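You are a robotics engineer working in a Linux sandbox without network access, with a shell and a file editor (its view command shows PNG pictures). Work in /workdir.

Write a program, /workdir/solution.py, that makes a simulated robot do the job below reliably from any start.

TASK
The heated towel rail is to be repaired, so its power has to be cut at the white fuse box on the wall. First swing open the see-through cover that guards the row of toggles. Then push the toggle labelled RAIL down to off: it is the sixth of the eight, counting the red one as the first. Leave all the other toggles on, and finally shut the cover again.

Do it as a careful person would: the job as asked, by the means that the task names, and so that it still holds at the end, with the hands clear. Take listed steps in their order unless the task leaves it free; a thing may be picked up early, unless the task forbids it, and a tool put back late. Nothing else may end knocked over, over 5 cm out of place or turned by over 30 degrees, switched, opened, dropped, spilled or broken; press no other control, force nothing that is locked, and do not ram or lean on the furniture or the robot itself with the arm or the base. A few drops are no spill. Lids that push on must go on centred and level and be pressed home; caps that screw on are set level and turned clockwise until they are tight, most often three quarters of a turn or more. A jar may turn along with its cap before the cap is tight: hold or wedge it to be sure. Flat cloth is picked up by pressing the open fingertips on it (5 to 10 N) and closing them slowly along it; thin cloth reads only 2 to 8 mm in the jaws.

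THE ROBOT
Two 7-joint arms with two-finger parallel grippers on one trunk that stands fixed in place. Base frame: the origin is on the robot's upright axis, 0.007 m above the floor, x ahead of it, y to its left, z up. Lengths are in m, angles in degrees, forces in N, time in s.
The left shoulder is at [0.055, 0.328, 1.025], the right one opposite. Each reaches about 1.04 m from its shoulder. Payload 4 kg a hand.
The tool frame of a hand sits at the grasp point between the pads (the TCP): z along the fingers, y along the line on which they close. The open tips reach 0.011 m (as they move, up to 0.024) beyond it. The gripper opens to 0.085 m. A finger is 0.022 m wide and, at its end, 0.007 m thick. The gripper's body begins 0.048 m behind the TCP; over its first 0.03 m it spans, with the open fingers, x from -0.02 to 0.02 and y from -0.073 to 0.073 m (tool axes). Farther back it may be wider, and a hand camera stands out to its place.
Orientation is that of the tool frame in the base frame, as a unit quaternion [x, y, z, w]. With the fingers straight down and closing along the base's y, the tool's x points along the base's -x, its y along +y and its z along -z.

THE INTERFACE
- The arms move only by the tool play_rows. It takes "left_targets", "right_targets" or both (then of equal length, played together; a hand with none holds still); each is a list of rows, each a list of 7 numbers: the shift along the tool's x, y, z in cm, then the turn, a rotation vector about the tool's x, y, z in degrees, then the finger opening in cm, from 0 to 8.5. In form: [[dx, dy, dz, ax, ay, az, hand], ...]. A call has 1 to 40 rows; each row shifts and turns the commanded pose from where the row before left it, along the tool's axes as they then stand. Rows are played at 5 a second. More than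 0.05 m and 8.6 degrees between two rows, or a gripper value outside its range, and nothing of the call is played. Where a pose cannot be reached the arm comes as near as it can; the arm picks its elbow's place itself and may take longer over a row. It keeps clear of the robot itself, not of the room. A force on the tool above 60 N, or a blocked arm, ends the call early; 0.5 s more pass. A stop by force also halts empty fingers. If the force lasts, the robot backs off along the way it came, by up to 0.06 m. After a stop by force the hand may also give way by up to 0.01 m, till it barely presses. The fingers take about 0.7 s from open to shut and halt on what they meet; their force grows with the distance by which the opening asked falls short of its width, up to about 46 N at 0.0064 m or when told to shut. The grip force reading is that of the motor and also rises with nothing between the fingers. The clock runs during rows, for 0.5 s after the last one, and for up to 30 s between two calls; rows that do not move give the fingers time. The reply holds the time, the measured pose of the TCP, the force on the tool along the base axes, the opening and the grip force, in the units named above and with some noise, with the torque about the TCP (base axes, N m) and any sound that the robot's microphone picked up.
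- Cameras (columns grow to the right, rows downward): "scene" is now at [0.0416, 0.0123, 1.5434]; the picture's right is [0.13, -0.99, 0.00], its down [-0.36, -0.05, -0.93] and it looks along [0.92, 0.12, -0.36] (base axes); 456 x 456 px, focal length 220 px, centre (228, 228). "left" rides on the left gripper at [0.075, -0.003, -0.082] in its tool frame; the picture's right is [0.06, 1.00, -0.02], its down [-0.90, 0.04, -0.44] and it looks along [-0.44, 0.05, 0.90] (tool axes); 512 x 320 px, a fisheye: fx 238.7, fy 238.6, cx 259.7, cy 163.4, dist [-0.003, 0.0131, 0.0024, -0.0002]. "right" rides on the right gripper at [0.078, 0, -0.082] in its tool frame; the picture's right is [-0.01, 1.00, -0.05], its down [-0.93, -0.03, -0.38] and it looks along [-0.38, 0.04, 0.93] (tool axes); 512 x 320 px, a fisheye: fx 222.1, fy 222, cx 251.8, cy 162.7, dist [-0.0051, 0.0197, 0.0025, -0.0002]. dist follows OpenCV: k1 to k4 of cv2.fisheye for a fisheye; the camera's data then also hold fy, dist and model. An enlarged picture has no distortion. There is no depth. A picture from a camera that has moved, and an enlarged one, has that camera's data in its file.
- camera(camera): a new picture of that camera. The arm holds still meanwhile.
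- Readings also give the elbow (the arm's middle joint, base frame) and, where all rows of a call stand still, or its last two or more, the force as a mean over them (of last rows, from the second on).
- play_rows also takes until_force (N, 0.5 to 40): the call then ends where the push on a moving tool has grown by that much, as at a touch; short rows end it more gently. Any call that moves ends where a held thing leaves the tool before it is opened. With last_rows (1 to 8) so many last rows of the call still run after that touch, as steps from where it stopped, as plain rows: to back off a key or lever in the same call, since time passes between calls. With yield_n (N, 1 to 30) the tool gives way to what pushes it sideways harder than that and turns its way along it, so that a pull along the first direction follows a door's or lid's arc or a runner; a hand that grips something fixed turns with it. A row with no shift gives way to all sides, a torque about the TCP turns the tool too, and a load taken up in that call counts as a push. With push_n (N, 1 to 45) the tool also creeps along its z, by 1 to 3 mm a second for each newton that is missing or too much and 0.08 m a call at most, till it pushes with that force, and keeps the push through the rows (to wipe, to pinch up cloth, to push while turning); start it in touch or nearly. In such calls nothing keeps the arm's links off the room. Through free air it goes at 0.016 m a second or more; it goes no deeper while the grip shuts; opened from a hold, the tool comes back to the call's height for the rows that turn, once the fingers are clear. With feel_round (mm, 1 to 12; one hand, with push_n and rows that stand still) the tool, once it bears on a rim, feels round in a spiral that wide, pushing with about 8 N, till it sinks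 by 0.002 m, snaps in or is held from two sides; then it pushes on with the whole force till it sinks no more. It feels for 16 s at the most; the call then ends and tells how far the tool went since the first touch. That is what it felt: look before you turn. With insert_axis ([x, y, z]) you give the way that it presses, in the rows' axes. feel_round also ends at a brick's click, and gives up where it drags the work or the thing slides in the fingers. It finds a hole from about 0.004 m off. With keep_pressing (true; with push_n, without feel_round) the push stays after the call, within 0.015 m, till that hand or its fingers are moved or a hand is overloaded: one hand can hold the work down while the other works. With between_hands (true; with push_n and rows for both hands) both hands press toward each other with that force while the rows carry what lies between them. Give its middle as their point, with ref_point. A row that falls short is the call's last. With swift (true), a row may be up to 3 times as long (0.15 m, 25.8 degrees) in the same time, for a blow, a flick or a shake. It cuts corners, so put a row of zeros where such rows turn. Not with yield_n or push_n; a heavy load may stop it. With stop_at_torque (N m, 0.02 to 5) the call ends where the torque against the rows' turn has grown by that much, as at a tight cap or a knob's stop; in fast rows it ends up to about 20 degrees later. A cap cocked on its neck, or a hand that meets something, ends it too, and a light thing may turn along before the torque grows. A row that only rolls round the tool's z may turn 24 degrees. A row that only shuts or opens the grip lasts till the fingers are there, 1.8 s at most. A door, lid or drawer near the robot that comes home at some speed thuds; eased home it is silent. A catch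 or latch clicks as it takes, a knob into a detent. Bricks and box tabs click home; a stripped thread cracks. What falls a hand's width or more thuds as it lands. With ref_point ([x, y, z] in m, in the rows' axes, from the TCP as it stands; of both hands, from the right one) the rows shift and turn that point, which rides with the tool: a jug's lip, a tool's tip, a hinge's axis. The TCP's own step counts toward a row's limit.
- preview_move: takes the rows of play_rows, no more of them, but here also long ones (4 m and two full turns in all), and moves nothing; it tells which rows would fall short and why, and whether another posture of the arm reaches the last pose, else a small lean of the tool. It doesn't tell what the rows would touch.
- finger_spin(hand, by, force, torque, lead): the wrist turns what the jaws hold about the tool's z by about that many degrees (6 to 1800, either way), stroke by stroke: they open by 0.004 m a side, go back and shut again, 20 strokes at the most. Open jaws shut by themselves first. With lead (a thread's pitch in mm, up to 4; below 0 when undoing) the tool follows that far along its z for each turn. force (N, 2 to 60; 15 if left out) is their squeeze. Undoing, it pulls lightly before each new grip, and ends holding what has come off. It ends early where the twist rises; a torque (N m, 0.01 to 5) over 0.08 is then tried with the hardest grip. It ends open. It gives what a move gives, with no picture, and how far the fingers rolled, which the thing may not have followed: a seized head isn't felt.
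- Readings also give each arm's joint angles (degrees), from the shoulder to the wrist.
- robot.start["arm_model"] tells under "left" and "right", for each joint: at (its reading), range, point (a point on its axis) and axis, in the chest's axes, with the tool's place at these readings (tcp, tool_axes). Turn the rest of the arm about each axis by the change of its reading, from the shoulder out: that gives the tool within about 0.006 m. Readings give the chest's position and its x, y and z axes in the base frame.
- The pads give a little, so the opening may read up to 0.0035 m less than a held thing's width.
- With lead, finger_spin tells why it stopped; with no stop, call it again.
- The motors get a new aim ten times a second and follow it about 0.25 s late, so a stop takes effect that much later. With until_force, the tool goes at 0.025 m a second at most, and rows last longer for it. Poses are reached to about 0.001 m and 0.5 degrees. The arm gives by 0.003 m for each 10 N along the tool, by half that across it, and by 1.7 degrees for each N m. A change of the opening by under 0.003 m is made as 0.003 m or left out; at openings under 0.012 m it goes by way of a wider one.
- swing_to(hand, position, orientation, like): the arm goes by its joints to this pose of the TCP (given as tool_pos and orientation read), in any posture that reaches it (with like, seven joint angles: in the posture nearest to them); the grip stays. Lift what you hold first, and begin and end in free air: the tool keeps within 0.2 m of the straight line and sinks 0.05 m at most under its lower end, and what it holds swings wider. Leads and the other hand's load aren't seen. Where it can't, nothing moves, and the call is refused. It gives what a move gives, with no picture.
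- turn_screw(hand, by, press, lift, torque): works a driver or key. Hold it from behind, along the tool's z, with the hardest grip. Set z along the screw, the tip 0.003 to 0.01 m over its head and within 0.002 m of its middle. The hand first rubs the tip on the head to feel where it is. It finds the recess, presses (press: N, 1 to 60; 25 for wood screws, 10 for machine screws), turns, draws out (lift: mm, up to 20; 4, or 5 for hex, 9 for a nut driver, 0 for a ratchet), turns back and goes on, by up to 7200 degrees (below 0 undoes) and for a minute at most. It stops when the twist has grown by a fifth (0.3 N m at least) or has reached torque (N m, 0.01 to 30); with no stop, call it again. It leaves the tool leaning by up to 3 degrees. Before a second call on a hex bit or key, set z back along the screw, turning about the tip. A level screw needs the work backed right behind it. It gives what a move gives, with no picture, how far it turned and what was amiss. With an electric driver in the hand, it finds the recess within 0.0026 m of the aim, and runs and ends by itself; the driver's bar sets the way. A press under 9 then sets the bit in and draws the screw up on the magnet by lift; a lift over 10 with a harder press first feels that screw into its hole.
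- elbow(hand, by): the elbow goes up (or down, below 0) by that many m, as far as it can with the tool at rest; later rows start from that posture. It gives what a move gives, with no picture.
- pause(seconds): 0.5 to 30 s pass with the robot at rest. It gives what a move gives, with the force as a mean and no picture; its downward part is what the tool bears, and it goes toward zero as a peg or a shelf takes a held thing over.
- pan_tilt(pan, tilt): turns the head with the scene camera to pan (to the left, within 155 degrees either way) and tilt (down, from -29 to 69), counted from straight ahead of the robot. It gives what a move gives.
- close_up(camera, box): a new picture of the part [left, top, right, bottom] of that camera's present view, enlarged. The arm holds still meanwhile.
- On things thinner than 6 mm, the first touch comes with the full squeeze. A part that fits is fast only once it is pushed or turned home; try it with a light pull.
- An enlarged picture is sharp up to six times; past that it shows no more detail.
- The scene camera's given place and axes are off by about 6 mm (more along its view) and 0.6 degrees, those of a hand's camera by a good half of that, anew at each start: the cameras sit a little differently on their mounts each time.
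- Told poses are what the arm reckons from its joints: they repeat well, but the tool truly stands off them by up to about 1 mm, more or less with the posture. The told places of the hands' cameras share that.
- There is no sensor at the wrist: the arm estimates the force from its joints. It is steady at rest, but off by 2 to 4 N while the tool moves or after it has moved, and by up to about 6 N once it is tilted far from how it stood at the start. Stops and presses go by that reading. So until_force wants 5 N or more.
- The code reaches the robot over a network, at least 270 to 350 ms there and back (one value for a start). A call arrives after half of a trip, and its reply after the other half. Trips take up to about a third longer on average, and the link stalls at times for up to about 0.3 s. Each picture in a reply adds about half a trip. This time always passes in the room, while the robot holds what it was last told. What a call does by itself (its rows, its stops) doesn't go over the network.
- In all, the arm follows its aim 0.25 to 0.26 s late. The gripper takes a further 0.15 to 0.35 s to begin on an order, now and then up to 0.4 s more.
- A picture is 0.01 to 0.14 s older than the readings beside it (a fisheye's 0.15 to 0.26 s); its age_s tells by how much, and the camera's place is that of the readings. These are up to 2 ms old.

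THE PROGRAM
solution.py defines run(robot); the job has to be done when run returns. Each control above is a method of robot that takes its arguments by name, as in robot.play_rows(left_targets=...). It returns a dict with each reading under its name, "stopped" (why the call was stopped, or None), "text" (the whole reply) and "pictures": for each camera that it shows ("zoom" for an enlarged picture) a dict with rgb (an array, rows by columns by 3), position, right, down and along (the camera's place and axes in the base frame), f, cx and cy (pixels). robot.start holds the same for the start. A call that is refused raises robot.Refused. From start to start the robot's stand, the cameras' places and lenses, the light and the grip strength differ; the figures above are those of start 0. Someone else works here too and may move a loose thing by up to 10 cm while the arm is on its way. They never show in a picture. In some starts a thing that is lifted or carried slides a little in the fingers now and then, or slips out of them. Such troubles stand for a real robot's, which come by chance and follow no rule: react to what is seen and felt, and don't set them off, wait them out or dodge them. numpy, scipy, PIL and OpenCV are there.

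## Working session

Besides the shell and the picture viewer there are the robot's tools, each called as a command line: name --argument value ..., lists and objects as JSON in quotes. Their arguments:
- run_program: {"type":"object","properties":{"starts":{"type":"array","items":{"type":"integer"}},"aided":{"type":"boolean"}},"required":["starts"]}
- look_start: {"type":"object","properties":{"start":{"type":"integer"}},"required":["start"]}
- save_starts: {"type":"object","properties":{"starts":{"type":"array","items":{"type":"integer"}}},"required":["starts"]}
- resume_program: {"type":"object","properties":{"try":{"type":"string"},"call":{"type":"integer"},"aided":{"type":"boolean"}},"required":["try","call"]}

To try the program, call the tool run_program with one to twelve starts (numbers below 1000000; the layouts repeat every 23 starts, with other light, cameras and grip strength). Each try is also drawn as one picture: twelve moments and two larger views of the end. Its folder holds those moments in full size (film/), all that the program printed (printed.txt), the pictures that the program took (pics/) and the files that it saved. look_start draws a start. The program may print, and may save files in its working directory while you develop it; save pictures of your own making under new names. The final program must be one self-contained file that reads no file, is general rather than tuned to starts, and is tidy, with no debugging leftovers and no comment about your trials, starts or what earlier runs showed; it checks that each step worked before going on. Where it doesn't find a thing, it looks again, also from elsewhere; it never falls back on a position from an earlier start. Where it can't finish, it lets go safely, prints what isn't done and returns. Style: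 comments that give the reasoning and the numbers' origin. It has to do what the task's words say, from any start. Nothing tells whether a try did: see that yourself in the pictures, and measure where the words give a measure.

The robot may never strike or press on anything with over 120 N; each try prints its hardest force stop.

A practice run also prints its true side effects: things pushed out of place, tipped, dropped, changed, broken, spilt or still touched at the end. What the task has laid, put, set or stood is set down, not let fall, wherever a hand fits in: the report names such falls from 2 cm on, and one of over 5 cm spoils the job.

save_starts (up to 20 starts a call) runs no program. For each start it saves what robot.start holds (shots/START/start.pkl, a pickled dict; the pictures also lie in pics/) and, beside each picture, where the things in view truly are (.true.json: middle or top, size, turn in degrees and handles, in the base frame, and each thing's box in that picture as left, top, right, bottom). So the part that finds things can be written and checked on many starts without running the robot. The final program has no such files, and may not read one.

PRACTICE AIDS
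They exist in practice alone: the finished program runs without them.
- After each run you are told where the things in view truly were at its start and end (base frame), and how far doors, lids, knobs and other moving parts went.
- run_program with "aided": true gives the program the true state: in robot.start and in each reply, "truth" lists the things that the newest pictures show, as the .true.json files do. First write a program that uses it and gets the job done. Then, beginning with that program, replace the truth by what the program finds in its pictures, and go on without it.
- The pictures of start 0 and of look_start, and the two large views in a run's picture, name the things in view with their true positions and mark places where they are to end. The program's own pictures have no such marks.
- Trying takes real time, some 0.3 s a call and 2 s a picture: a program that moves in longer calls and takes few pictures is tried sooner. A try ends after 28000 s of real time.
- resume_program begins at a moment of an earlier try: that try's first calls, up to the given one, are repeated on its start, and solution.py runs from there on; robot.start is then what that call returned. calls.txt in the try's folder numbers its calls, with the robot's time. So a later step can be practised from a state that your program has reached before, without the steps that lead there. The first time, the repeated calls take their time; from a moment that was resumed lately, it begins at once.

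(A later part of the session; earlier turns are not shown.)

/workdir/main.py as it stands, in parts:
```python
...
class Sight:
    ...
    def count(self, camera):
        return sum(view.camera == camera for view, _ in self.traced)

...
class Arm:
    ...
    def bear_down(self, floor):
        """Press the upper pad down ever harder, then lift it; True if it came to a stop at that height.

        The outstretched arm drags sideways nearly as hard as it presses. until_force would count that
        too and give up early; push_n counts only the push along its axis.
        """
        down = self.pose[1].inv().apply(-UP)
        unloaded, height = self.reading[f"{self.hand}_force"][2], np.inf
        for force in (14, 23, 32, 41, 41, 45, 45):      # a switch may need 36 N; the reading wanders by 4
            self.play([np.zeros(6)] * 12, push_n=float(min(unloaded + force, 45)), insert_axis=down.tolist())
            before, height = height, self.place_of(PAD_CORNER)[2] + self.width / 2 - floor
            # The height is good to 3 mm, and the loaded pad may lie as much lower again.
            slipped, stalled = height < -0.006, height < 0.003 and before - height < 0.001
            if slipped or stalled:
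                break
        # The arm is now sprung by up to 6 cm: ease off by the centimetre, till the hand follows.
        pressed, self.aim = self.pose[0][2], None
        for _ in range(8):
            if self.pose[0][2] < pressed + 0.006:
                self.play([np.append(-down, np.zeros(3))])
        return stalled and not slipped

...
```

run_program --starts '[2008,2058,1007,33,35,28,45,46,1001,1005]' --aided true

```text
start 2008: the program ran to its end; ended at 324 s after 175 calls; force stops 0; side effects: none; picture: runs/046_start2008/film.png
truly, at the start (base frame, m): fuse box cover middle [0.894, -0.092, 1.464], turned to 14.5 degrees (shut 0.0, open 110.0); key safe door middle [0.605, -0.434, 1.36], turned to 0.0 degrees (shut 0.0, open 110.0); shoe dryer timer middle [0.571, -0.261, 0.791], turned to 0.0 degrees (shut 0.0, open 180.0); key safe right wheel middle [0.551, -0.479, 1.492], turned to 0.0 degrees (shut 0.0, open 324.0); key safe middle wheel middle [0.603, -0.429, 1.492], turned to 0.0 degrees (shut 0.0, open 324.0); wind-up torch middle [0.677, -0.372, 0.803], turned -137.0 degrees; torch crank middle [0.709, -0.406, 0.841], turned to 0.0 degrees (shut 0.0, open 360.0)
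truly, at the end (base frame, m): fuse box cover middle [0.928, -0.138, 1.464], turned to -0.0 degrees (shut 0.0, open 110.0); towel rail breaker middle [0.887, -0.194, 1.438], slid to -0.0 (shut 0.0, open 0.014); key safe door middle [0.605, -0.434, 1.36], turned to 0.0 degrees (shut 0.0, open 110.0); shoe dryer timer middle [0.571, -0.261, 0.791], turned to 0.0 degrees (shut 0.0, open 180.0); wind-up torch switch middle [0.644, -0.338, 0.831], slid to 0.0 (shut 0.0, open 0.014); wind-up torch middle [0.677, -0.372, 0.803], turned -137.0 degrees; torch crank middle [0.709, -0.406, 0.841], turned to 0.0 degrees (shut 0.0, open 360.0)
truly, parts that move: fuse box cover turns from 0 (shut) to 110 (open) degrees: 14.5 at the start, 0 to 94.7 on the way, -0 at the end; key safe door turns from 0 (shut) to 110 (open) degrees: 0 at the start, 0 to 0 on the way, 0 at the end; shoe dryer timer turns from 0 (shut) to 180 (open) degrees: 0 at the start, 0 to 0 on the way, 0 at the end; key safe right wheel turns from 0 (shut) to 324 (open) degrees: 0 at the start, 0 to 0 on the way, 0 at the end; key safe middle wheel turns from 0 (shut) to 324 (open) degrees: 0 at the start, 0 to 0 on the way, 0 at the end; torch crank turns from 0 (shut) to 360 (open) degrees: 0 at the start, 0 to 0 on the way, 0 at the end; towel rail breaker slides from 0 (shut) to 14 (open) mm: 14.4 at the start, -0 to 14.4 on the way, -0 at the end; laundry breaker slides from 0 (shut) to 14 (open) mm: 14.4 at the start, 14.4 to 14.4 on the way, 14.4 at the end
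Done: RAIL is off and the cover is shut.

start 2058: the program ran to its end; ended at 419 s after 217 calls; force stops 0; side effects: none; picture: runs/046_start2058/film.png
truly, at the start (base frame, m): fuse box cover middle [0.936, -0.205, 1.522], turned to 0.0 degrees (shut 0.0, open 110.0); shoe dryer timer middle [0.59, -0.383, 0.829], turned to 0.0 degrees (shut 0.0, open 180.0); wind-up torch switch middle [0.676, -0.451, 0.87], slid to 0.0 (shut 0.0, open 0.015)
truly, at the end (base frame, m): fuse box cover middle [0.936, -0.205, 1.522], turned to 0.0 degrees (shut 0.0, open 110.0); towel rail breaker middle [0.903, -0.269, 1.495], slid to -0.0 (shut 0.0, open 0.015); shoe dryer timer middle [0.59, -0.383, 0.829], turned to 0.0 degrees (shut 0.0, open 180.0); wind-up torch switch middle [0.676, -0.451, 0.87], slid to 0.0 (shut 0.0, open 0.015)
truly, parts that move: fuse box cover turns from 0 (shut) to 110 (open) degrees: 0 at the start, 0 to 95.1 on the way, 0 at the end; shoe dryer timer turns from 0 (shut) to 180 (open) degrees: 0 at the start, 0 to 0 on the way, 0 at the end; wind-up torch switch slides from 0 (shut) to 15 (open) mm: 0 at the start, 0 to 0 on the way, 0 at the end; towel rail breaker slides from 0 (shut) to 15 (open) mm: 14.8 at the start, -0 to 14.8 on the way, -0 at the end; bench sockets breaker slides from 0 (shut) to 15 (open) mm: 14.8 at the start, 14.8 to 14.8 on the way, 14.8 at the end; laundry breaker slides from 0 (shut) to 15 (open) mm: 14.8 at the start, 14.8 to 14.8 on the way, 14.8 at the end; store sockets breaker slides from 0 (shut) to 15 (open) mm: 14.8 at the start, 14.8 to 14.8 on the way, 14.8 at the end; boiler breaker slides from 0 (shut) to 15 (open) mm: 14.8 at the start, 14.8 to 14.8 on the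 way, 14.8 at the end
Done: RAIL is off and the cover is shut.

start 1007: the program ran to its end; ended at 261 s after 129 calls; force stops 0; side effects: none; picture: runs/046_start1007/film.png
truly, at the start (base frame, m): fuse box cover middle [0.763, -0.159, 1.353], turned to 16.4 degrees (shut 0.0, open 110.0); key safe door middle [0.517, -0.492, 1.258], turned to 0.0 degrees (shut 0.0, open 110.0); wind-up torch switch middle [0.549, -0.403, 0.771], slid to 0.0 (shut 0.0, open 0.013); shoe dryer timer middle [0.477, -0.335, 0.734], turned to 0.0 degrees (shut 0.0, open 180.0); torch crank middle [0.611, -0.462, 0.781], turned to 0.0 degrees (shut 0.0, open 360.0); wind-up torch middle [0.58, -0.433, 0.745], turned -133.0 degrees
truly, at the end (base frame, m): fuse box cover middle [0.799, -0.205, 1.353], turned to -0.0 degrees (shut 0.0, open 110.0); towel rail breaker middle [0.764, -0.259, 1.329], slid to -0.0 (shut 0.0, open 0.013); key safe door middle [0.517, -0.492, 1.258], turned to 0.0 degrees (shut 0.0, open 110.0); key safe left wheel middle [0.561, -0.44, 1.379], turned to 0.0 degrees (shut 0.0, open 324.0); boiler breaker middle [0.702, -0.325, 1.342], slid to 0.0132 (shut 0.0, open 0.013); shoe dryer timer middle [0.477, -0.335, 0.734], turned to 0.0 degrees (shut 0.0, open 180.0); store sockets breaker middle [0.733, -0.292, 1.342], slid to 0.0132 (shut 0.0, open 0.013); torch crank middle [0.611, -0.462, 0.781], turned to 0.0 degrees (shut 0.0, open 360.0); wind-up torch middle [0.58, -0.433, 0.745], turned -133.0 degrees
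truly, parts that move: fuse box cover turns from 0 (shut) to 110 (open) degrees: 16.4 at the start, -0 to 95.8 on the way, -0 at the end; key safe door turns from 0 (shut) to 110 (open) degrees: 0 at the start, 0 to 0 on the way, 0 at the end; wind-up torch switch slides from 0 (shut) to 13 (open) mm: 0 at the start, 0 to 0 on the way, 0 at the end; shoe dryer timer turns from 0 (shut) to 180 (open) degrees: 0 at the start, 0 to 0 on the way, 0 at the end; torch crank turns from 0 (shut) to 360 (open) degrees: 0 at the start, 0 to 0 on the way, 0 at the end; towel rail breaker slides from 0 (shut) to 13 (open) mm: 13.2 at the start, -0 to 13.2 on the way, -0 at the end; boiler breaker slides from 0 (shut) to 13 (open) mm: 13.2 at the start, 13.2 to 13.2 on the way, 13.2 at the end; store sockets breaker slides from 0 (shut) to 13 (open) mm: 13.2 at the start, 13.2 to 13.2 on the way, 13.2 at the end
Done: RAIL is off and the cover is shut.

start 33: the program ran to its end; ended at 223 s after 116 calls; force stops 0; side effects: none; picture: runs/046_start33/film.png
truly, at the start (base frame, m): fuse box cover middle [0.921, -0.048, 1.392], turned to 0.0 degrees (shut 0.0, open 110.0); key safe door middle [0.612, -0.322, 1.294], turned to 0.0 degrees (shut 0.0, open 110.0); key safe right wheel middle [0.56, -0.363, 1.419], turned to 0.0 degrees (shut 0.0, open 324.0); key safe middle wheel middle [0.61, -0.318, 1.419], turned to 0.0 degrees (shut 0.0, open 324.0); key safe left wheel middle [0.66, -0.272, 1.419], turned to 0.0 degrees (shut 0.0, open 324.0)
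truly, at the end (base frame, m): fuse box cover middle [0.921, -0.048, 1.392], turned to -0.0 degrees (shut 0.0, open 110.0); towel rail breaker middle [0.881, -0.101, 1.368], slid to -0.0 (shut 0.0, open 0.014); key safe door middle [0.612, -0.322, 1.294], turned to 0.0 degrees (shut 0.0, open 110.0); key safe right wheel middle [0.56, -0.363, 1.419], turned to 0.0 degrees (shut 0.0, open 324.0); key safe middle wheel middle [0.61, -0.318, 1.419], turned to 0.0 degrees (shut 0.0, open 324.0); key safe left wheel middle [0.66, -0.272, 1.419], turned to 0.0 degrees (shut 0.0, open 324.0)
truly, parts that move: fuse box cover turns from 0 (shut) to 110 (open) degrees: 0 at the start, 0 to 94.7 on the way, -0 at the end; key safe door turns from 0 (shut) to 110 (open) degrees: 0 at the start, 0 to 0 on the way, 0 at the end; key safe right wheel turns from 0 (shut) to 324 (open) degrees: 0 at the start, 0 to 0 on the way, 0 at the end; key safe middle wheel turns from 0 (shut) to 324 (open) degrees: 0 at the start, 0 to 0 on the way, 0 at the end; key safe left wheel turns from 0 (shut) to 324 (open) degrees: 0 at the start, 0 to 0 on the way, 0 at the end; towel rail breaker slides from 0 (shut) to 14 (open) mm: 13.6 at the start, -0 to 13.6 on the way, -0 at the end; store sockets breaker slides from 0 (shut) to 14 (open) mm: 13.6 at the start, 13.6 to 13.6 on the way, 13.6 at the end; laundry breaker slides from 0 (shut) to 14 (open) mm: 13.6 at the start, 13.6 to 13.6 on the way, 13.6 at the end
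Done: RAIL is off and the cover is shut.

start 35: the program ran to its end; ended at 211 s after 105 calls; force stops 0; side effects: none; picture: runs/046_start35/film.png
truly, at the start (base frame, m): fuse box cover middle [0.879, 0.005, 1.509], turned to 0.0 degrees (shut 0.0, open 110.0); key safe door middle [0.557, -0.311, 1.402], turned to 0.0 degrees (shut 0.0, open 110.0); wind-up torch switch middle [0.594, -0.212, 0.857], slid to 0.0 (shut 0.0, open 0.015); torch crank middle [0.662, -0.279, 0.868], turned to 0.0 degrees (shut 0.0, open 360.0); shoe dryer timer middle [0.515, -0.135, 0.816], turned to 0.0 degrees (shut 0.0, open 180.0); wind-up torch middle [0.628, -0.246, 0.829], turned -135.0 degrees; key safe right wheel middle [0.503, -0.359, 1.539], turned to 0.0 degrees (shut 0.0, open 324.0); key safe middle wheel middle [0.555, -0.307, 1.539], turned to 0.0 degrees (shut 0.0, open 324.0)
truly, at the end (base frame, m): fuse box cover middle [0.879, 0.005, 1.509], turned to -0.0 degrees (shut 0.0, open 110.0); towel rail breaker middle [0.838, -0.055, 1.483], slid to -0.0 (shut 0.0, open 0.015); key safe door middle [0.557, -0.311, 1.402], turned to 0.0 degrees (shut 0.0, open 110.0); torch crank middle [0.662, -0.279, 0.868], turned to 0.0 degrees (shut 0.0, open 360.0); shoe dryer timer middle [0.515, -0.135, 0.816], turned to 0.0 degrees (shut 0.0, open 180.0); wind-up torch middle [0.628, -0.246, 0.829], turned -135.0 degrees; key safe right wheel middle [0.503, -0.359, 1.539], turned to 0.0 degrees (shut 0.0, open 324.0); key safe middle wheel middle [0.555, -0.307, 1.539], turned to 0.0 degrees (shut 0.0, open 324.0)
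truly, parts that move: fuse box cover turns from 0 (shut) to 110 (open) degrees: 0 at the start, 0 to 93.4 on the way, -0 at the end; key safe door turns from 0 (shut) to 110 (open) degrees: 0 at the start, 0 to 0 on the way, 0 at the end; wind-up torch switch slides from 0 (shut) to 15 (open) mm: 0 at the start, 0 to 0 on the way, 0 at the end; torch crank turns from 0 (shut) to 360 (open) degrees: 0 at the start, 0 to 0 on the way, 0 at the end; shoe dryer timer turns from 0 (shut) to 180 (open) degrees: 0 at the start, 0 to 0 on the way, 0 at the end; key safe right wheel turns from 0 (shut) to 324 (open) degrees: 0 at the start, 0 to 0 on the way, 0 at the end; key safe middle wheel turns from 0 (shut) to 324 (open) degrees: 0 at the start, 0 to 0 on the way, 0 at the end; towel rail breaker slides from 0 (shut) to 15 (open) mm: 14.8 at the start, -0 to 14.8 on the way, -0 at the end
Done: RAIL is off and the cover is shut.

start 28: the program ran to its end; ended at 222 s after 117 calls; force stops 0; side effects: none; picture: runs/046_start28/film.png
truly, at the start (base frame, m): fuse box cover middle [0.825, -0.012, 1.334], turned to 11.8 degrees (shut 0.0, open 110.0); key safe door middle [0.562, -0.317, 1.24], turned to 0.0 degrees (shut 0.0, open 110.0); key safe right wheel middle [0.513, -0.358, 1.36], turned to 0.0 degrees (shut 0.0, open 324.0); key safe middle wheel middle [0.56, -0.313, 1.36], turned to 0.0 degrees (shut 0.0, open 324.0); key safe left wheel middle [0.607, -0.268, 1.36], turned to 0.0 degrees (shut 0.0, open 324.0)
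truly, at the end (base frame, m): fuse box cover middle [0.851, -0.045, 1.334], turned to -0.0 degrees (shut 0.0, open 110.0); towel rail breaker middle [0.814, -0.097, 1.311], slid to -0.0 (shut 0.0, open 0.013); key safe door middle [0.562, -0.317, 1.24], turned to 0.0 degrees (shut 0.0, open 110.0); key safe right wheel middle [0.513, -0.358, 1.36], turned to 0.0 degrees (shut 0.0, open 324.0); key safe middle wheel middle [0.56, -0.313, 1.36], turned to 0.0 degrees (shut 0.0, open 324.0); key safe left wheel middle [0.607, -0.268, 1.36], turned to 0.0 degrees (shut 0.0, open 324.0)
truly, parts that move: fuse box cover turns from 0 (shut) to 110 (open) degrees: 11.8 at the start, -0 to 93.9 on the way, -0 at the end; key safe door turns from 0 (shut) to 110 (open) degrees: 0 at the start, 0 to 0 on the way, 0 at the end; key safe right wheel turns from 0 (shut) to 324 (open) degrees: 0 at the start, 0 to 0 on the way, 0 at the end; key safe middle wheel turns from 0 (shut) to 324 (open) degrees: 0 at the start, 0 to 0 on the way, 0 at the end; key safe left wheel turns from 0 (shut) to 324 (open) degrees: 0 at the start, 0 to 0 on the way, 0 at the end; towel rail breaker slides from 0 (shut) to 13 (open) mm: 13 at the start, -0 to 13 on the way, -0 at the end; laundry breaker slides from 0 (shut) to 13 (open) mm: 13 at the start, 13 to 13 on the way, 13 at the end; bench sockets breaker slides from 0 (shut) to 13 (open) mm: 13 at the start, 13 to 13 on the way, 13 at the end
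Done: RAIL is off and the cover is shut.

start 45: the program ran to its end; ended at 192 s after 103 calls; force stops 0; side effects: none; picture: runs/046_start45/film.png
truly, at the start (base frame, m): fuse box cover middle [0.826, 0.095, 1.499], turned to 16.8 degrees (shut 0.0, open 110.0); key safe door middle [0.567, -0.283, 1.393], turned to 0.0 degrees (shut 0.0, open 110.0); wind-up torch switch middle [0.599, -0.183, 0.855], slid to 0.0 (shut 0.0, open 0.015); torch crank middle [0.67, -0.246, 0.866], turned to -0.0 degrees (shut 0.0, open 360.0); shoe dryer timer middle [0.517, -0.111, 0.814], turned to 0.0 degrees (shut 0.0, open 180.0); wind-up torch middle [0.635, -0.215, 0.827], turned -132.0 degrees; key safe right wheel middle [0.516, -0.333, 1.528], turned to 0.0 degrees (shut 0.0, open 324.0); key safe middle wheel middle [0.565, -0.279, 1.528], turned to 0.0 degrees (shut 0.0, open 324.0)
truly, at the end (base frame, m): fuse box cover middle [0.869, 0.045, 1.499], turned to 0.0 degrees (shut 0.0, open 110.0); towel rail breaker middle [0.832, -0.016, 1.473], slid to -0.0 (shut 0.0, open 0.015); key safe door middle [0.567, -0.283, 1.393], turned to 0.0 degrees (shut 0.0, open 110.0); wind-up torch switch middle [0.599, -0.183, 0.855], slid to 0.0 (shut 0.0, open 0.015); torch crank middle [0.67, -0.246, 0.866], turned to -0.0 degrees (shut 0.0, open 360.0); shoe dryer timer middle [0.517, -0.111, 0.814], turned to 0.0 degrees (shut 0.0, open 180.0); wind-up torch middle [0.635, -0.215, 0.827], turned -132.0 degrees; key safe right wheel middle [0.516, -0.333, 1.528], turned to 0.0 degrees (shut 0.0, open 324.0); key safe middle wheel middle [0.565, -0.279, 1.528], turned to 0.0 degrees (shut 0.0, open 324.0)
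truly, parts that move: fuse box cover turns from 0 (shut) to 110 (open) degrees: 16.8 at the start, -0 to 94.1 on the way, 0 at the end; key safe door turns from 0 (shut) to 110 (open) degrees: 0 at the start, 0 to 0 on the way, 0 at the end; wind-up torch switch slides from 0 (shut) to 15 (open) mm: 0 at the start, 0 to 0 on the way, 0 at the end; torch crank turns from 0 (shut) to 360 (open) degrees: -0 at the start, -0 to -0 on the way, -0 at the end; shoe dryer timer turns from 0 (shut) to 180 (open) degrees: 0 at the start, 0 to 0 on the way, 0 at the end; key safe right wheel turns from 0 (shut) to 324 (open) degrees: 0 at the start, 0 to 0 on the way, 0 at the end; key safe middle wheel turns from 0 (shut) to 324 (open) degrees: 0 at the start, 0 to 0 on the way, 0 at the end; towel rail breaker slides from 0 (shut) to 15 (open) mm: 14.6 at the start, -0 to 14.6 on the way, -0 at the end
Done: RAIL is off and the cover is shut.

start 46: the program ran to its end; ended at 194 s after 110 calls; force stops 0; side effects: none; picture: runs/046_start46/film.png
truly, at the start (base frame, m): fuse box cover middle [0.865, 0.08, 1.375], turned to 14.5 degrees (shut 0.0, open 110.0); key safe door middle [0.636, -0.271, 1.278], turned to 0.0 degrees (shut 0.0, open 110.0); key safe right wheel middle [0.59, -0.319, 1.402], turned to 0.0 degrees (shut 0.0, open 324.0); key safe middle wheel middle [0.633, -0.267, 1.402], turned to 0.0 degrees (shut 0.0, open 324.0); key safe left wheel middle [0.676, -0.215, 1.402], turned to 0.0 degrees (shut 0.0, open 324.0)
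truly, at the end (base frame, m): fuse box cover middle [0.902, 0.042, 1.375], turned to 0.0 degrees (shut 0.0, open 110.0); towel rail breaker middle [0.87, -0.016, 1.351], slid to -0.0 (shut 0.0, open 0.013); key safe door middle [0.636, -0.271, 1.278], turned to 0.0 degrees (shut 0.0, open 110.0); key safe right wheel middle [0.59, -0.319, 1.402], turned to 0.0 degrees (shut 0.0, open 324.0); key safe middle wheel middle [0.633, -0.267, 1.402], turned to 0.0 degrees (shut 0.0, open 324.0); key safe left wheel middle [0.676, -0.215, 1.402], turned to 0.0 degrees (shut 0.0, open 324.0)
truly, parts that move: fuse box cover turns from 0 (shut) to 110 (open) degrees: 14.5 at the start, -0 to 95.4 on the way, 0 at the end; key safe door turns from 0 (shut) to 110 (open) degrees: 0 at the start, 0 to 0 on the way, 0 at the end; key safe right wheel turns from 0 (shut) to 324 (open) degrees: 0 at the start, 0 to 0 on the way, 0 at the end; key safe middle wheel turns from 0 (shut) to 324 (open) degrees: 0 at the start, 0 to 0 on the way, 0 at the end; key safe left wheel turns from 0 (shut) to 324 (open) degrees: 0 at the start, 0 to 0 on the way, 0 at the end; towel rail breaker slides from 0 (shut) to 13 (open) mm: 13.5 at the start, -0 to 13.5 on the way, -0 at the end; laundry breaker slides from 0 (shut) to 13 (open) mm: 13.5 at the start, 13.5 to 13.5 on the way, 13.5 at the end; bench sockets breaker slides from 0 (shut) to 13 (open) mm: 13.5 at the start, 13.5 to 13.5 on the way, 13.5 at the end
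Done: RAIL is off and the cover is shut.

start 1001: the program ran to its end; ended at 215 s after 116 calls; force stops 0; side effects: none; picture: runs/046_start1001/film.png
truly, at the start (base frame, m): fuse box cover middle [0.879, 0.005, 1.509], turned to 0.0 degrees (shut 0.0, open 110.0); key safe door middle [0.557, -0.311, 1.402], turned to 0.0 degrees (shut 0.0, open 110.0); wind-up torch switch middle [0.594, -0.212, 0.857], slid to 0.0 (shut 0.0, open 0.015); torch crank middle [0.662, -0.279, 0.868], turned to 0.0 degrees (shut 0.0, open 360.0); shoe dryer timer middle [0.515, -0.135, 0.816], turned to 0.0 degrees (shut 0.0, open 180.0); wind-up torch middle [0.628, -0.246, 0.829], turned -135.0 degrees; key safe right wheel middle [0.503, -0.359, 1.539], turned to 0.0 degrees (shut 0.0, open 324.0); key safe middle wheel middle [0.555, -0.307, 1.539], turned to 0.0 degrees (shut 0.0, open 324.0)
truly, at the end (base frame, m): fuse box cover middle [0.879, 0.005, 1.509], turned to -0.0 degrees (shut 0.0, open 110.0); towel rail breaker middle [0.838, -0.055, 1.483], slid to -0.0 (shut 0.0, open 0.015); key safe door middle [0.557, -0.311, 1.402], turned to 0.0 degrees (shut 0.0, open 110.0); torch crank middle [0.662, -0.279, 0.868], turned to 0.0 degrees (shut 0.0, open 360.0); shoe dryer timer middle [0.515, -0.135, 0.816], turned to 0.0 degrees (shut 0.0, open 180.0); wind-up torch middle [0.628, -0.246, 0.829], turned -135.0 degrees; key safe right wheel middle [0.503, -0.359, 1.539], turned to 0.0 degrees (shut 0.0, open 324.0); key safe middle wheel middle [0.555, -0.307, 1.539], turned to 0.0 degrees (shut 0.0, open 324.0)
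truly, parts that move: fuse box cover turns from 0 (shut) to 110 (open) degrees: 0 at the start, 0 to 92.6 on the way, -0 at the end; key safe door turns from 0 (shut) to 110 (open) degrees: 0 at the start, 0 to 0 on the way, 0 at the end; wind-up torch switch slides from 0 (shut) to 15 (open) mm: 0 at the start, 0 to 0 on the way, 0 at the end; torch crank turns from 0 (shut) to 360 (open) degrees: 0 at the start, 0 to 0 on the way, 0 at the end; shoe dryer timer turns from 0 (shut) to 180 (open) degrees: 0 at the start, 0 to 0 on the way, 0 at the end; key safe right wheel turns from 0 (shut) to 324 (open) degrees: 0 at the start, 0 to 0 on the way, 0 at the end; key safe middle wheel turns from 0 (shut) to 324 (open) degrees: 0 at the start, 0 to 0 on the way, 0 at the end; towel rail breaker slides from 0 (shut) to 15 (open) mm: 14.8 at the start, -0 to 14.8 on the way, -0 at the end
Done: RAIL is off and the cover is shut.

start 1005: the program ran to its end; ended at 205 s after 112 calls; force stops 0; side effects: none; picture: runs/046_start1005/film.png
truly, at the start (base frame, m): fuse box cover middle [0.601, 0.711, 1.542], turned to 0.0 degrees (shut 0.0, open 110.0); shoe dryer timer middle [0.472, 0.339, 0.841], turned to 0.0 degrees (shut 0.0, open 180.0); wind-up torch switch middle [0.583, 0.35, 0.883], slid to 0.0 (shut 0.0, open 0.015); wind-up torch middle [0.632, 0.354, 0.854], turned -85.0 degrees; torch crank middle [0.68, 0.359, 0.894], turned to -0.0 degrees (shut 0.0, open 360.0); key safe door middle [0.636, 0.256, 1.434], turned to 0.0 degrees (shut 0.0, open 110.0)
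truly, at the end (base frame, m): fuse box cover middle [0.601, 0.711, 1.542], turned to 0.0 degrees (shut 0.0, open 110.0); towel rail breaker middle [0.621, 0.641, 1.515], slid to -0.0 (shut 0.0, open 0.015); shoe dryer timer middle [0.472, 0.339, 0.841], turned to 0.0 degrees (shut 0.0, open 180.0); wind-up torch switch middle [0.583, 0.35, 0.883], slid to 0.0 (shut 0.0, open 0.015); wind-up torch middle [0.632, 0.354, 0.854], turned -85.0 degrees; torch crank middle [0.68, 0.359, 0.894], turned to -0.0 degrees (shut 0.0, open 360.0); key safe door middle [0.636, 0.256, 1.434], turned to 0.0 degrees (shut 0.0, open 110.0)
truly, parts that move: fuse box cover turns from 0 (shut) to 110 (open) degrees: 0 at the start, 0 to 89.8 on the way, 0 at the end; shoe dryer timer turns from 0 (shut) to 180 (open) degrees: 0 at the start, 0 to 0 on the way, 0 at the end; wind-up torch switch slides from 0 (shut) to 15 (open) mm: 0 at the start, 0 to 0 on the way, 0 at the end; torch crank turns from 0 (shut) to 360 (open) degrees: -0 at the start, -0 to -0 on the way, -0 at the end; key safe door turns from 0 (shut) to 110 (open) degrees: 0 at the start, 0 to 0 on the way, 0 at the end; towel rail breaker slides from 0 (shut) to 15 (open) mm: 14.9 at the start, -0 to 14.9 on the way, -0 at the end; boiler breaker slides from 0 (shut) to 15 (open) mm: 14.9 at the start, 14.9 to 14.9 on the way, 14.9 at the end; store sockets breaker slides from 0 (shut) to 15 (open) mm: 14.9 at the start, 14.9 to 14.9 on the way, 14.9 at the end
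Done: RAIL is off and the cover is shut.
```

```bash
cd /workdir && cp main.py solution.py && cp main.py main_v6.py && for d in runs/046*; do echo $d; grep -E '^  H|^PUSH|^TOGGLE' $d/log.txt | sed -e 's/corner//; s/stopped in row//; s/,//g' | awk '/H None/{last=$0; next} {if(last)print last; last=""; print}' | cut -c1-110; done
```

```text
runs/046_start1001
  H 10.9 h 14.9  [289.1 -17.7 -22.9] |F| 12 0.0147 
  H 19.9 h 14.7  [289.5 -16.3 -23.3] |F| 24 0.0146 
  H 28.9 h -0.2  [289.4 -16.7 -37.5] |F| 32 -0.0 
  H 37.9 h -0.3  [289.4 -16.5 -37.7] |F| 47 -0.0 
  H None h 6.9  [289.6 -18.7 -30.2] |F| 4 -0.0 
PUSH left 0.002 True heading 13 pitch 0.7
TOGGLE 0.77 0.59 0.99 1.02 1.02 -1.07 1.01 1.02
runs/046_start1005
  H 18.2 h 14.3  [292.7 -19.5 -24.7] |F| 18 0.0144 
  H 27.2 h -0.3  [292.7 -19.8 -39.4] |F| 27 -0.0 
  H 36.2 h -0.2  [292.6 -20.2 -40.4] |F| 38 -0.0 
  H None h 5.6  [292.6 -18.8 -31.7] |F| 6 -0.0 
PUSH left 0.002 True heading 3 pitch 0.3
TOGGLE 0.76 0.59 1.05 1.07 1.04 -1.09 1.05 1.03
runs/046_start1007
  H 13.3 h 11.1  [292.2 -17.9 -27.4] |F| 14 0.013 
  H 22.3 h 11.2  [292.2 -17.4 -27.6] |F| 26 0.0129 
  H 31.3 h 10.5  [291.9 -17.4 -28.6] |F| 35 0.0124 
  H 40.3 h -0.8  [292.0 -18.0 -39.8] |F| 3 -0.0  12 (left hand): the arm was blocked (hand on 
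  H 40.3 h -0.3  [291.0 -19.1 -39.3] |F| 4 -0.0  12 (left hand): the arm was blocked (hand on 
  H None h 7.3  [291.2 -17.3 -31.1] |F| 3 -0.0 
PUSH left 0.002 True heading 3 pitch 6.1
TOGGLE 0.74 0.68 1.11 1.08 0.98 -1.02 0.92 0.66
runs/046_start2008
  H 9.3 h 13.7  [284.8 -18.1 -25.0] |F| 12 0.0143 
  H 18.3 h 13.8  [284.5 -18.4 -25.3] |F| 24 0.0142 
  H 27.3 h 13.5  [284.5 -18.6 -26.1] |F| 36 0.0141 
  H 36.3 h -0.6  [284.2 -18.7 -40.0] |F| 40 -0.0 
  H 36.3 h -0.7  [284.2 -18.9 -40.4] |F| 46 -0.0 
  H None h 11.6  [285.2 -18.0 -26.2] |F| 8 -0.0 
PUSH right 0.002 True heading 35 pitch -0.2
TOGGLE 0.71 0.60 1.06 1.02 1.00 -1.03 1.04 0.94
runs/046_start2058
  H 15.9 h 13.3  [286.5 -19.3 -24.9] |F| 21 0.0146 
  H 24.9 h 13.1  [286.3 -19.2 -25.4] |F| 34 0.0145 
  H 33.9 h 12.8  [286.4 -19.4 -26.1] |F| 44 0.0136 
  H 42.9 h -1.0  [286.2 -19.7 -39.3] |F| 58 -0.0 
  H 42.9 h -1.0  [286.1 -19.7 -39.3] |F| 58 -0.0 
  H None h 3.5  [286.8 -19.4 -33.8] |F| 2 -0.0 
PUSH right 0.002 True heading 32 pitch 1.1
TOGGLE 0.75 0.57 1.09 0.99 0.88 -1.09 0.48 0.20
runs/046_start28
  H 14.2 h 12.8  [292.5 -18.7 -25.9] |F| 17 0.0128 
  H 23.2 h 12.9  [292.7 -18.9 -26.2] |F| 28 0.0127 
  H 32.2 h 2.4  [292.7 -19.1 -37.6] |F| 33 0.0023 
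  H 41.2 h -0.0  [292.6 -19.3 -40.7] |F| 48 -0.0 
  H 41.2 h -0.0  [292.6 -19.3 -40.7] |F| 48 -0.0 
  H None h 11.6  [291.0 -18.2 -26.7] |F| 1 -0.0 
PUSH left 0.002 True heading 2 pitch 0.0
TOGGLE 0.71 0.69 1.09 1.13 1.12 -1.12 1.09 1.09
runs/046_start33
  H 15.4 h 13.0  [289.7 -18.5 -26.0] |F| 19 0.0135 
  H 24.4 h 13.2  [289.9 -18.3 -26.3] |F| 31 0.0134 
  H 33.4 h 4.1  [290.0 -18.0 -36.2] |F| 37 0.0044 
  H 42.4 h -0.5  [290.1 -18.0 -41.5] |F| 51 -0.0 
  H 42.4 h -0.5  [290.2 -17.9 -41.5] |F| 51 -0.0 
  H None h 6.4  [289.0 -19.4 -32.0] |F| 2 -0.0 
PUSH left 0.002 True heading 13 pitch -0.3
TOGGLE 0.73 0.66 1.07 1.03 1.07 -1.12 1.07 1.12
runs/046_start35
  H 15.2 h 14.1  [290.3 -17.3 -23.6] |F| 17 0.0145 
  H 24.2 h -0.5  [290.3 -17.3 -37.9] |F| 28 -0.0 
  H 33.2 h -0.6  [290.7 -15.7 -38.1] |F| 38 -0.0 
  H None h 4.2  [289.5 -19.6 -32.7] |F| 2 -0.0 
PUSH left 0.002 True heading 13 pitch 1.0
TOGGLE 0.79 0.63 1.08 1.07 1.08 -1.12 1.09 1.09
runs/046_start45
  H 10.0 h 2.1  [290.0 -17.9 -35.7] |F| 14 -0.0 
  H 19.0 h 1.8  [290.4 -17.2 -36.1] |F| 23 -0.0 
  H None h 9.1  [289.7 -18.3 -28.5] |F| 4 -0.0 
PUSH left 0.002 True heading 9 pitch -0.3
TOGGLE 0.91 0.55 1.07 1.09 1.05 -1.12 1.12 1.14
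runs/046_start46
  H 14.7 h 13.6  [292.4 -17.1 -24.7] |F| 16 0.0133 
  H 23.7 h 13.4  [292.9 -16.3 -25.2] |F| 26 0.0132 
  H 32.7 h 12.1  [292.9 -16.3 -26.7] |F| 35 0.0118 
  H 41.7 h 1.2  [292.7 -16.9 -37.2] |F| 5 -0.0  12 (left hand): the arm was blocked (hand on 
  H 41.7 h 1.4  [292.7 -17.4 -37.0] |F| 5 -0.0  12 (left hand): the arm was blocked (hand on 
  H None h 9.8  [293.4 -15.6 -28.2] |F| 4 -0.0 
PUSH left 0.002 True heading 2 pitch 7.6
TOGGLE 0.74 0.61 1.10 1.09 1.09 -1.12 1.09 1.09
```

```bash
cd /workdir && python3 - <<'E'
s=open('main.py').read()
def rep(a,b):
    global s
    assert s.count(a)==1,a
    s=s.replace(a,b)
rep("(14, 23, 32, 41, 41, 45, 45)","(14, 23, 32, 39, 39, 45, 45)")
rep('''            # The height is good to 3 mm, and the loaded pad may lie as much lower again.
            slipped, stalled = height < -0.006, height < 0.003 and before - height < 0.001
''','''            # The height is good to 4 mm, and a loaded pad may sink in by another 2.
            slipped, stalled = height < -0.006, height < 0.004 and before - height < 0.001
''')
open('main.py','w').write(s)
E
cp main.py solution.py; python3 -m pyflakes solution.py 2>&1 | head; python3 -c "import solution"; grep -n "def bear_down" -A24 solution.py; grep -n "def push_toggle" -A45 solution.py
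```

```text
python3.13: No module named pyflakes
738:    def bear_down(self, floor):
739-        """Press the upper pad down ever harder, then lift it; True if it came to a stop at that height.
740-
741-        The outstretched arm drags sideways nearly as hard as it presses. until_force would count that
742-        too and give up early; push_n counts only the push along its axis.
743-        """
744-        down = self.pose[1].inv().apply(-UP)
745-        unloaded, height = self.reading[f"{self.hand}_force"][2], np.inf
746-        for force in (14, 23, 32, 39, 39, 45, 45):      # a switch may need 36 N; the reading wanders by 4
747-            self.play([np.zeros(6)] * 12, push_n=float(min(unloaded + force, 45)), insert_axis=down.tolist())
748-            before, height = height, self.place_of(PAD_CORNER)[2] + self.width / 2 - floor
749-            # The height is good to 4 mm, and a loaded pad may sink in by another 2.
750-            slipped, stalled = height < -0.006, height < 0.004 and before - height < 0.001
751-            if slipped or stalled:
752-                break
753-        # The arm is now sprung by up to 6 cm: ease off by the centimetre, till the hand follows.
754-        pressed, self.aim = self.pose[0][2], None
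755-        for _ in range(8):
756-            if self.pose[0][2] < pressed + 0.006:
757-                self.play([np.append(-down, np.zeros(3))])
758-        return stalled and not slipped
759-
760-    def set_jaws(self, opening):
761-        self.jaws = opening
762-        self.play([np.zeros(6)])
1021:    def push_toggle(self, arm, gap):
1022-        """One go at the toggle; True if it was felt to come to a stop at the slot's lower end."""
1023-        position, facing = self.toggle_pose(arm, gap)[0]
1024-        back = -facing.apply(UP)
1025-        way = [(position + distance * back, facing) for distance in (0.16, 0.035, 0.0)]
1026-        if not arm.travel(way[0], way[1:]):
1027-            return False
1028-        arm.jaws, arm.way_back = TOGGLE_JAWS, way[1::-1]
1029-        arm.follow(way[1:2])
1030-        if not arm.creep(way[1:]):
1031-            return False
1032-        felt_off = arm.bear_down(self.box.point((0.0, 0.0, OFF_Z + TOGGLE_HALF_HEIGHT))[2])
1033-        # Draw out level with the toggle as it now stands, so that the lower finger can't lift it.
1034-        drop = (arm.pose[0][2] - position[2]) * UP
1035-        arm.way_back = [(place + drop, facing) for place, _ in way[1::-1]]
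1036-        return felt_off
1037-
1038-    def toggle_arm(self):
1039-        """The arm that gets at the toggle best; an idle one only if it does so clearly better."""
1040-        arm = min(self.arms, key=lambda a: self.toggle_pose(a)[1] + 0.8 * (a.rest is None))
1041-        if arm.links.slack(self.toggle_pose(arm)[0]) < LEAST_SLACK:
1042-            raise Trouble("the toggle is out of reach")
1043-        return arm
1044-
1045-    def switch_off(self):
1046-        arm = self.toggle_arm()
1047-        self.survey(arm)
1048-        for gap in (0.002, 0.0005, -0.001):     # after a miss, reach deeper
1049-            felt_off = self.push_toggle(arm, gap)
1050-            arm.withdraw()
1051-            seen = self.sight.toggles()
1052-            if felt_off and seen[RAIL] <= 0:    # only the feel tells that it has gone all the way
1053-                break
1054-        else:
1055-            if seen[RAIL] >= 0:
1056-                raise Trouble("the RAIL toggle did not go down")
1057-            print("The RAIL toggle looks to be off, but it was not felt to come to its end.")
1058-        if (np.delete(seen, RAIL) < 0).any():
1059-            print("Another toggle looks to be off as well.")
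1060-
1061-    def let_go(self):
1062-        """Release the fin, if it is held, and take both hands clear."""
1063-        for arm in self.arms:
1064-            if arm.jaws == 0.0:
1065-                arm.set_jaws(FIN_JAWS)
1066-                self.angle = self.felt_angle(arm)
```

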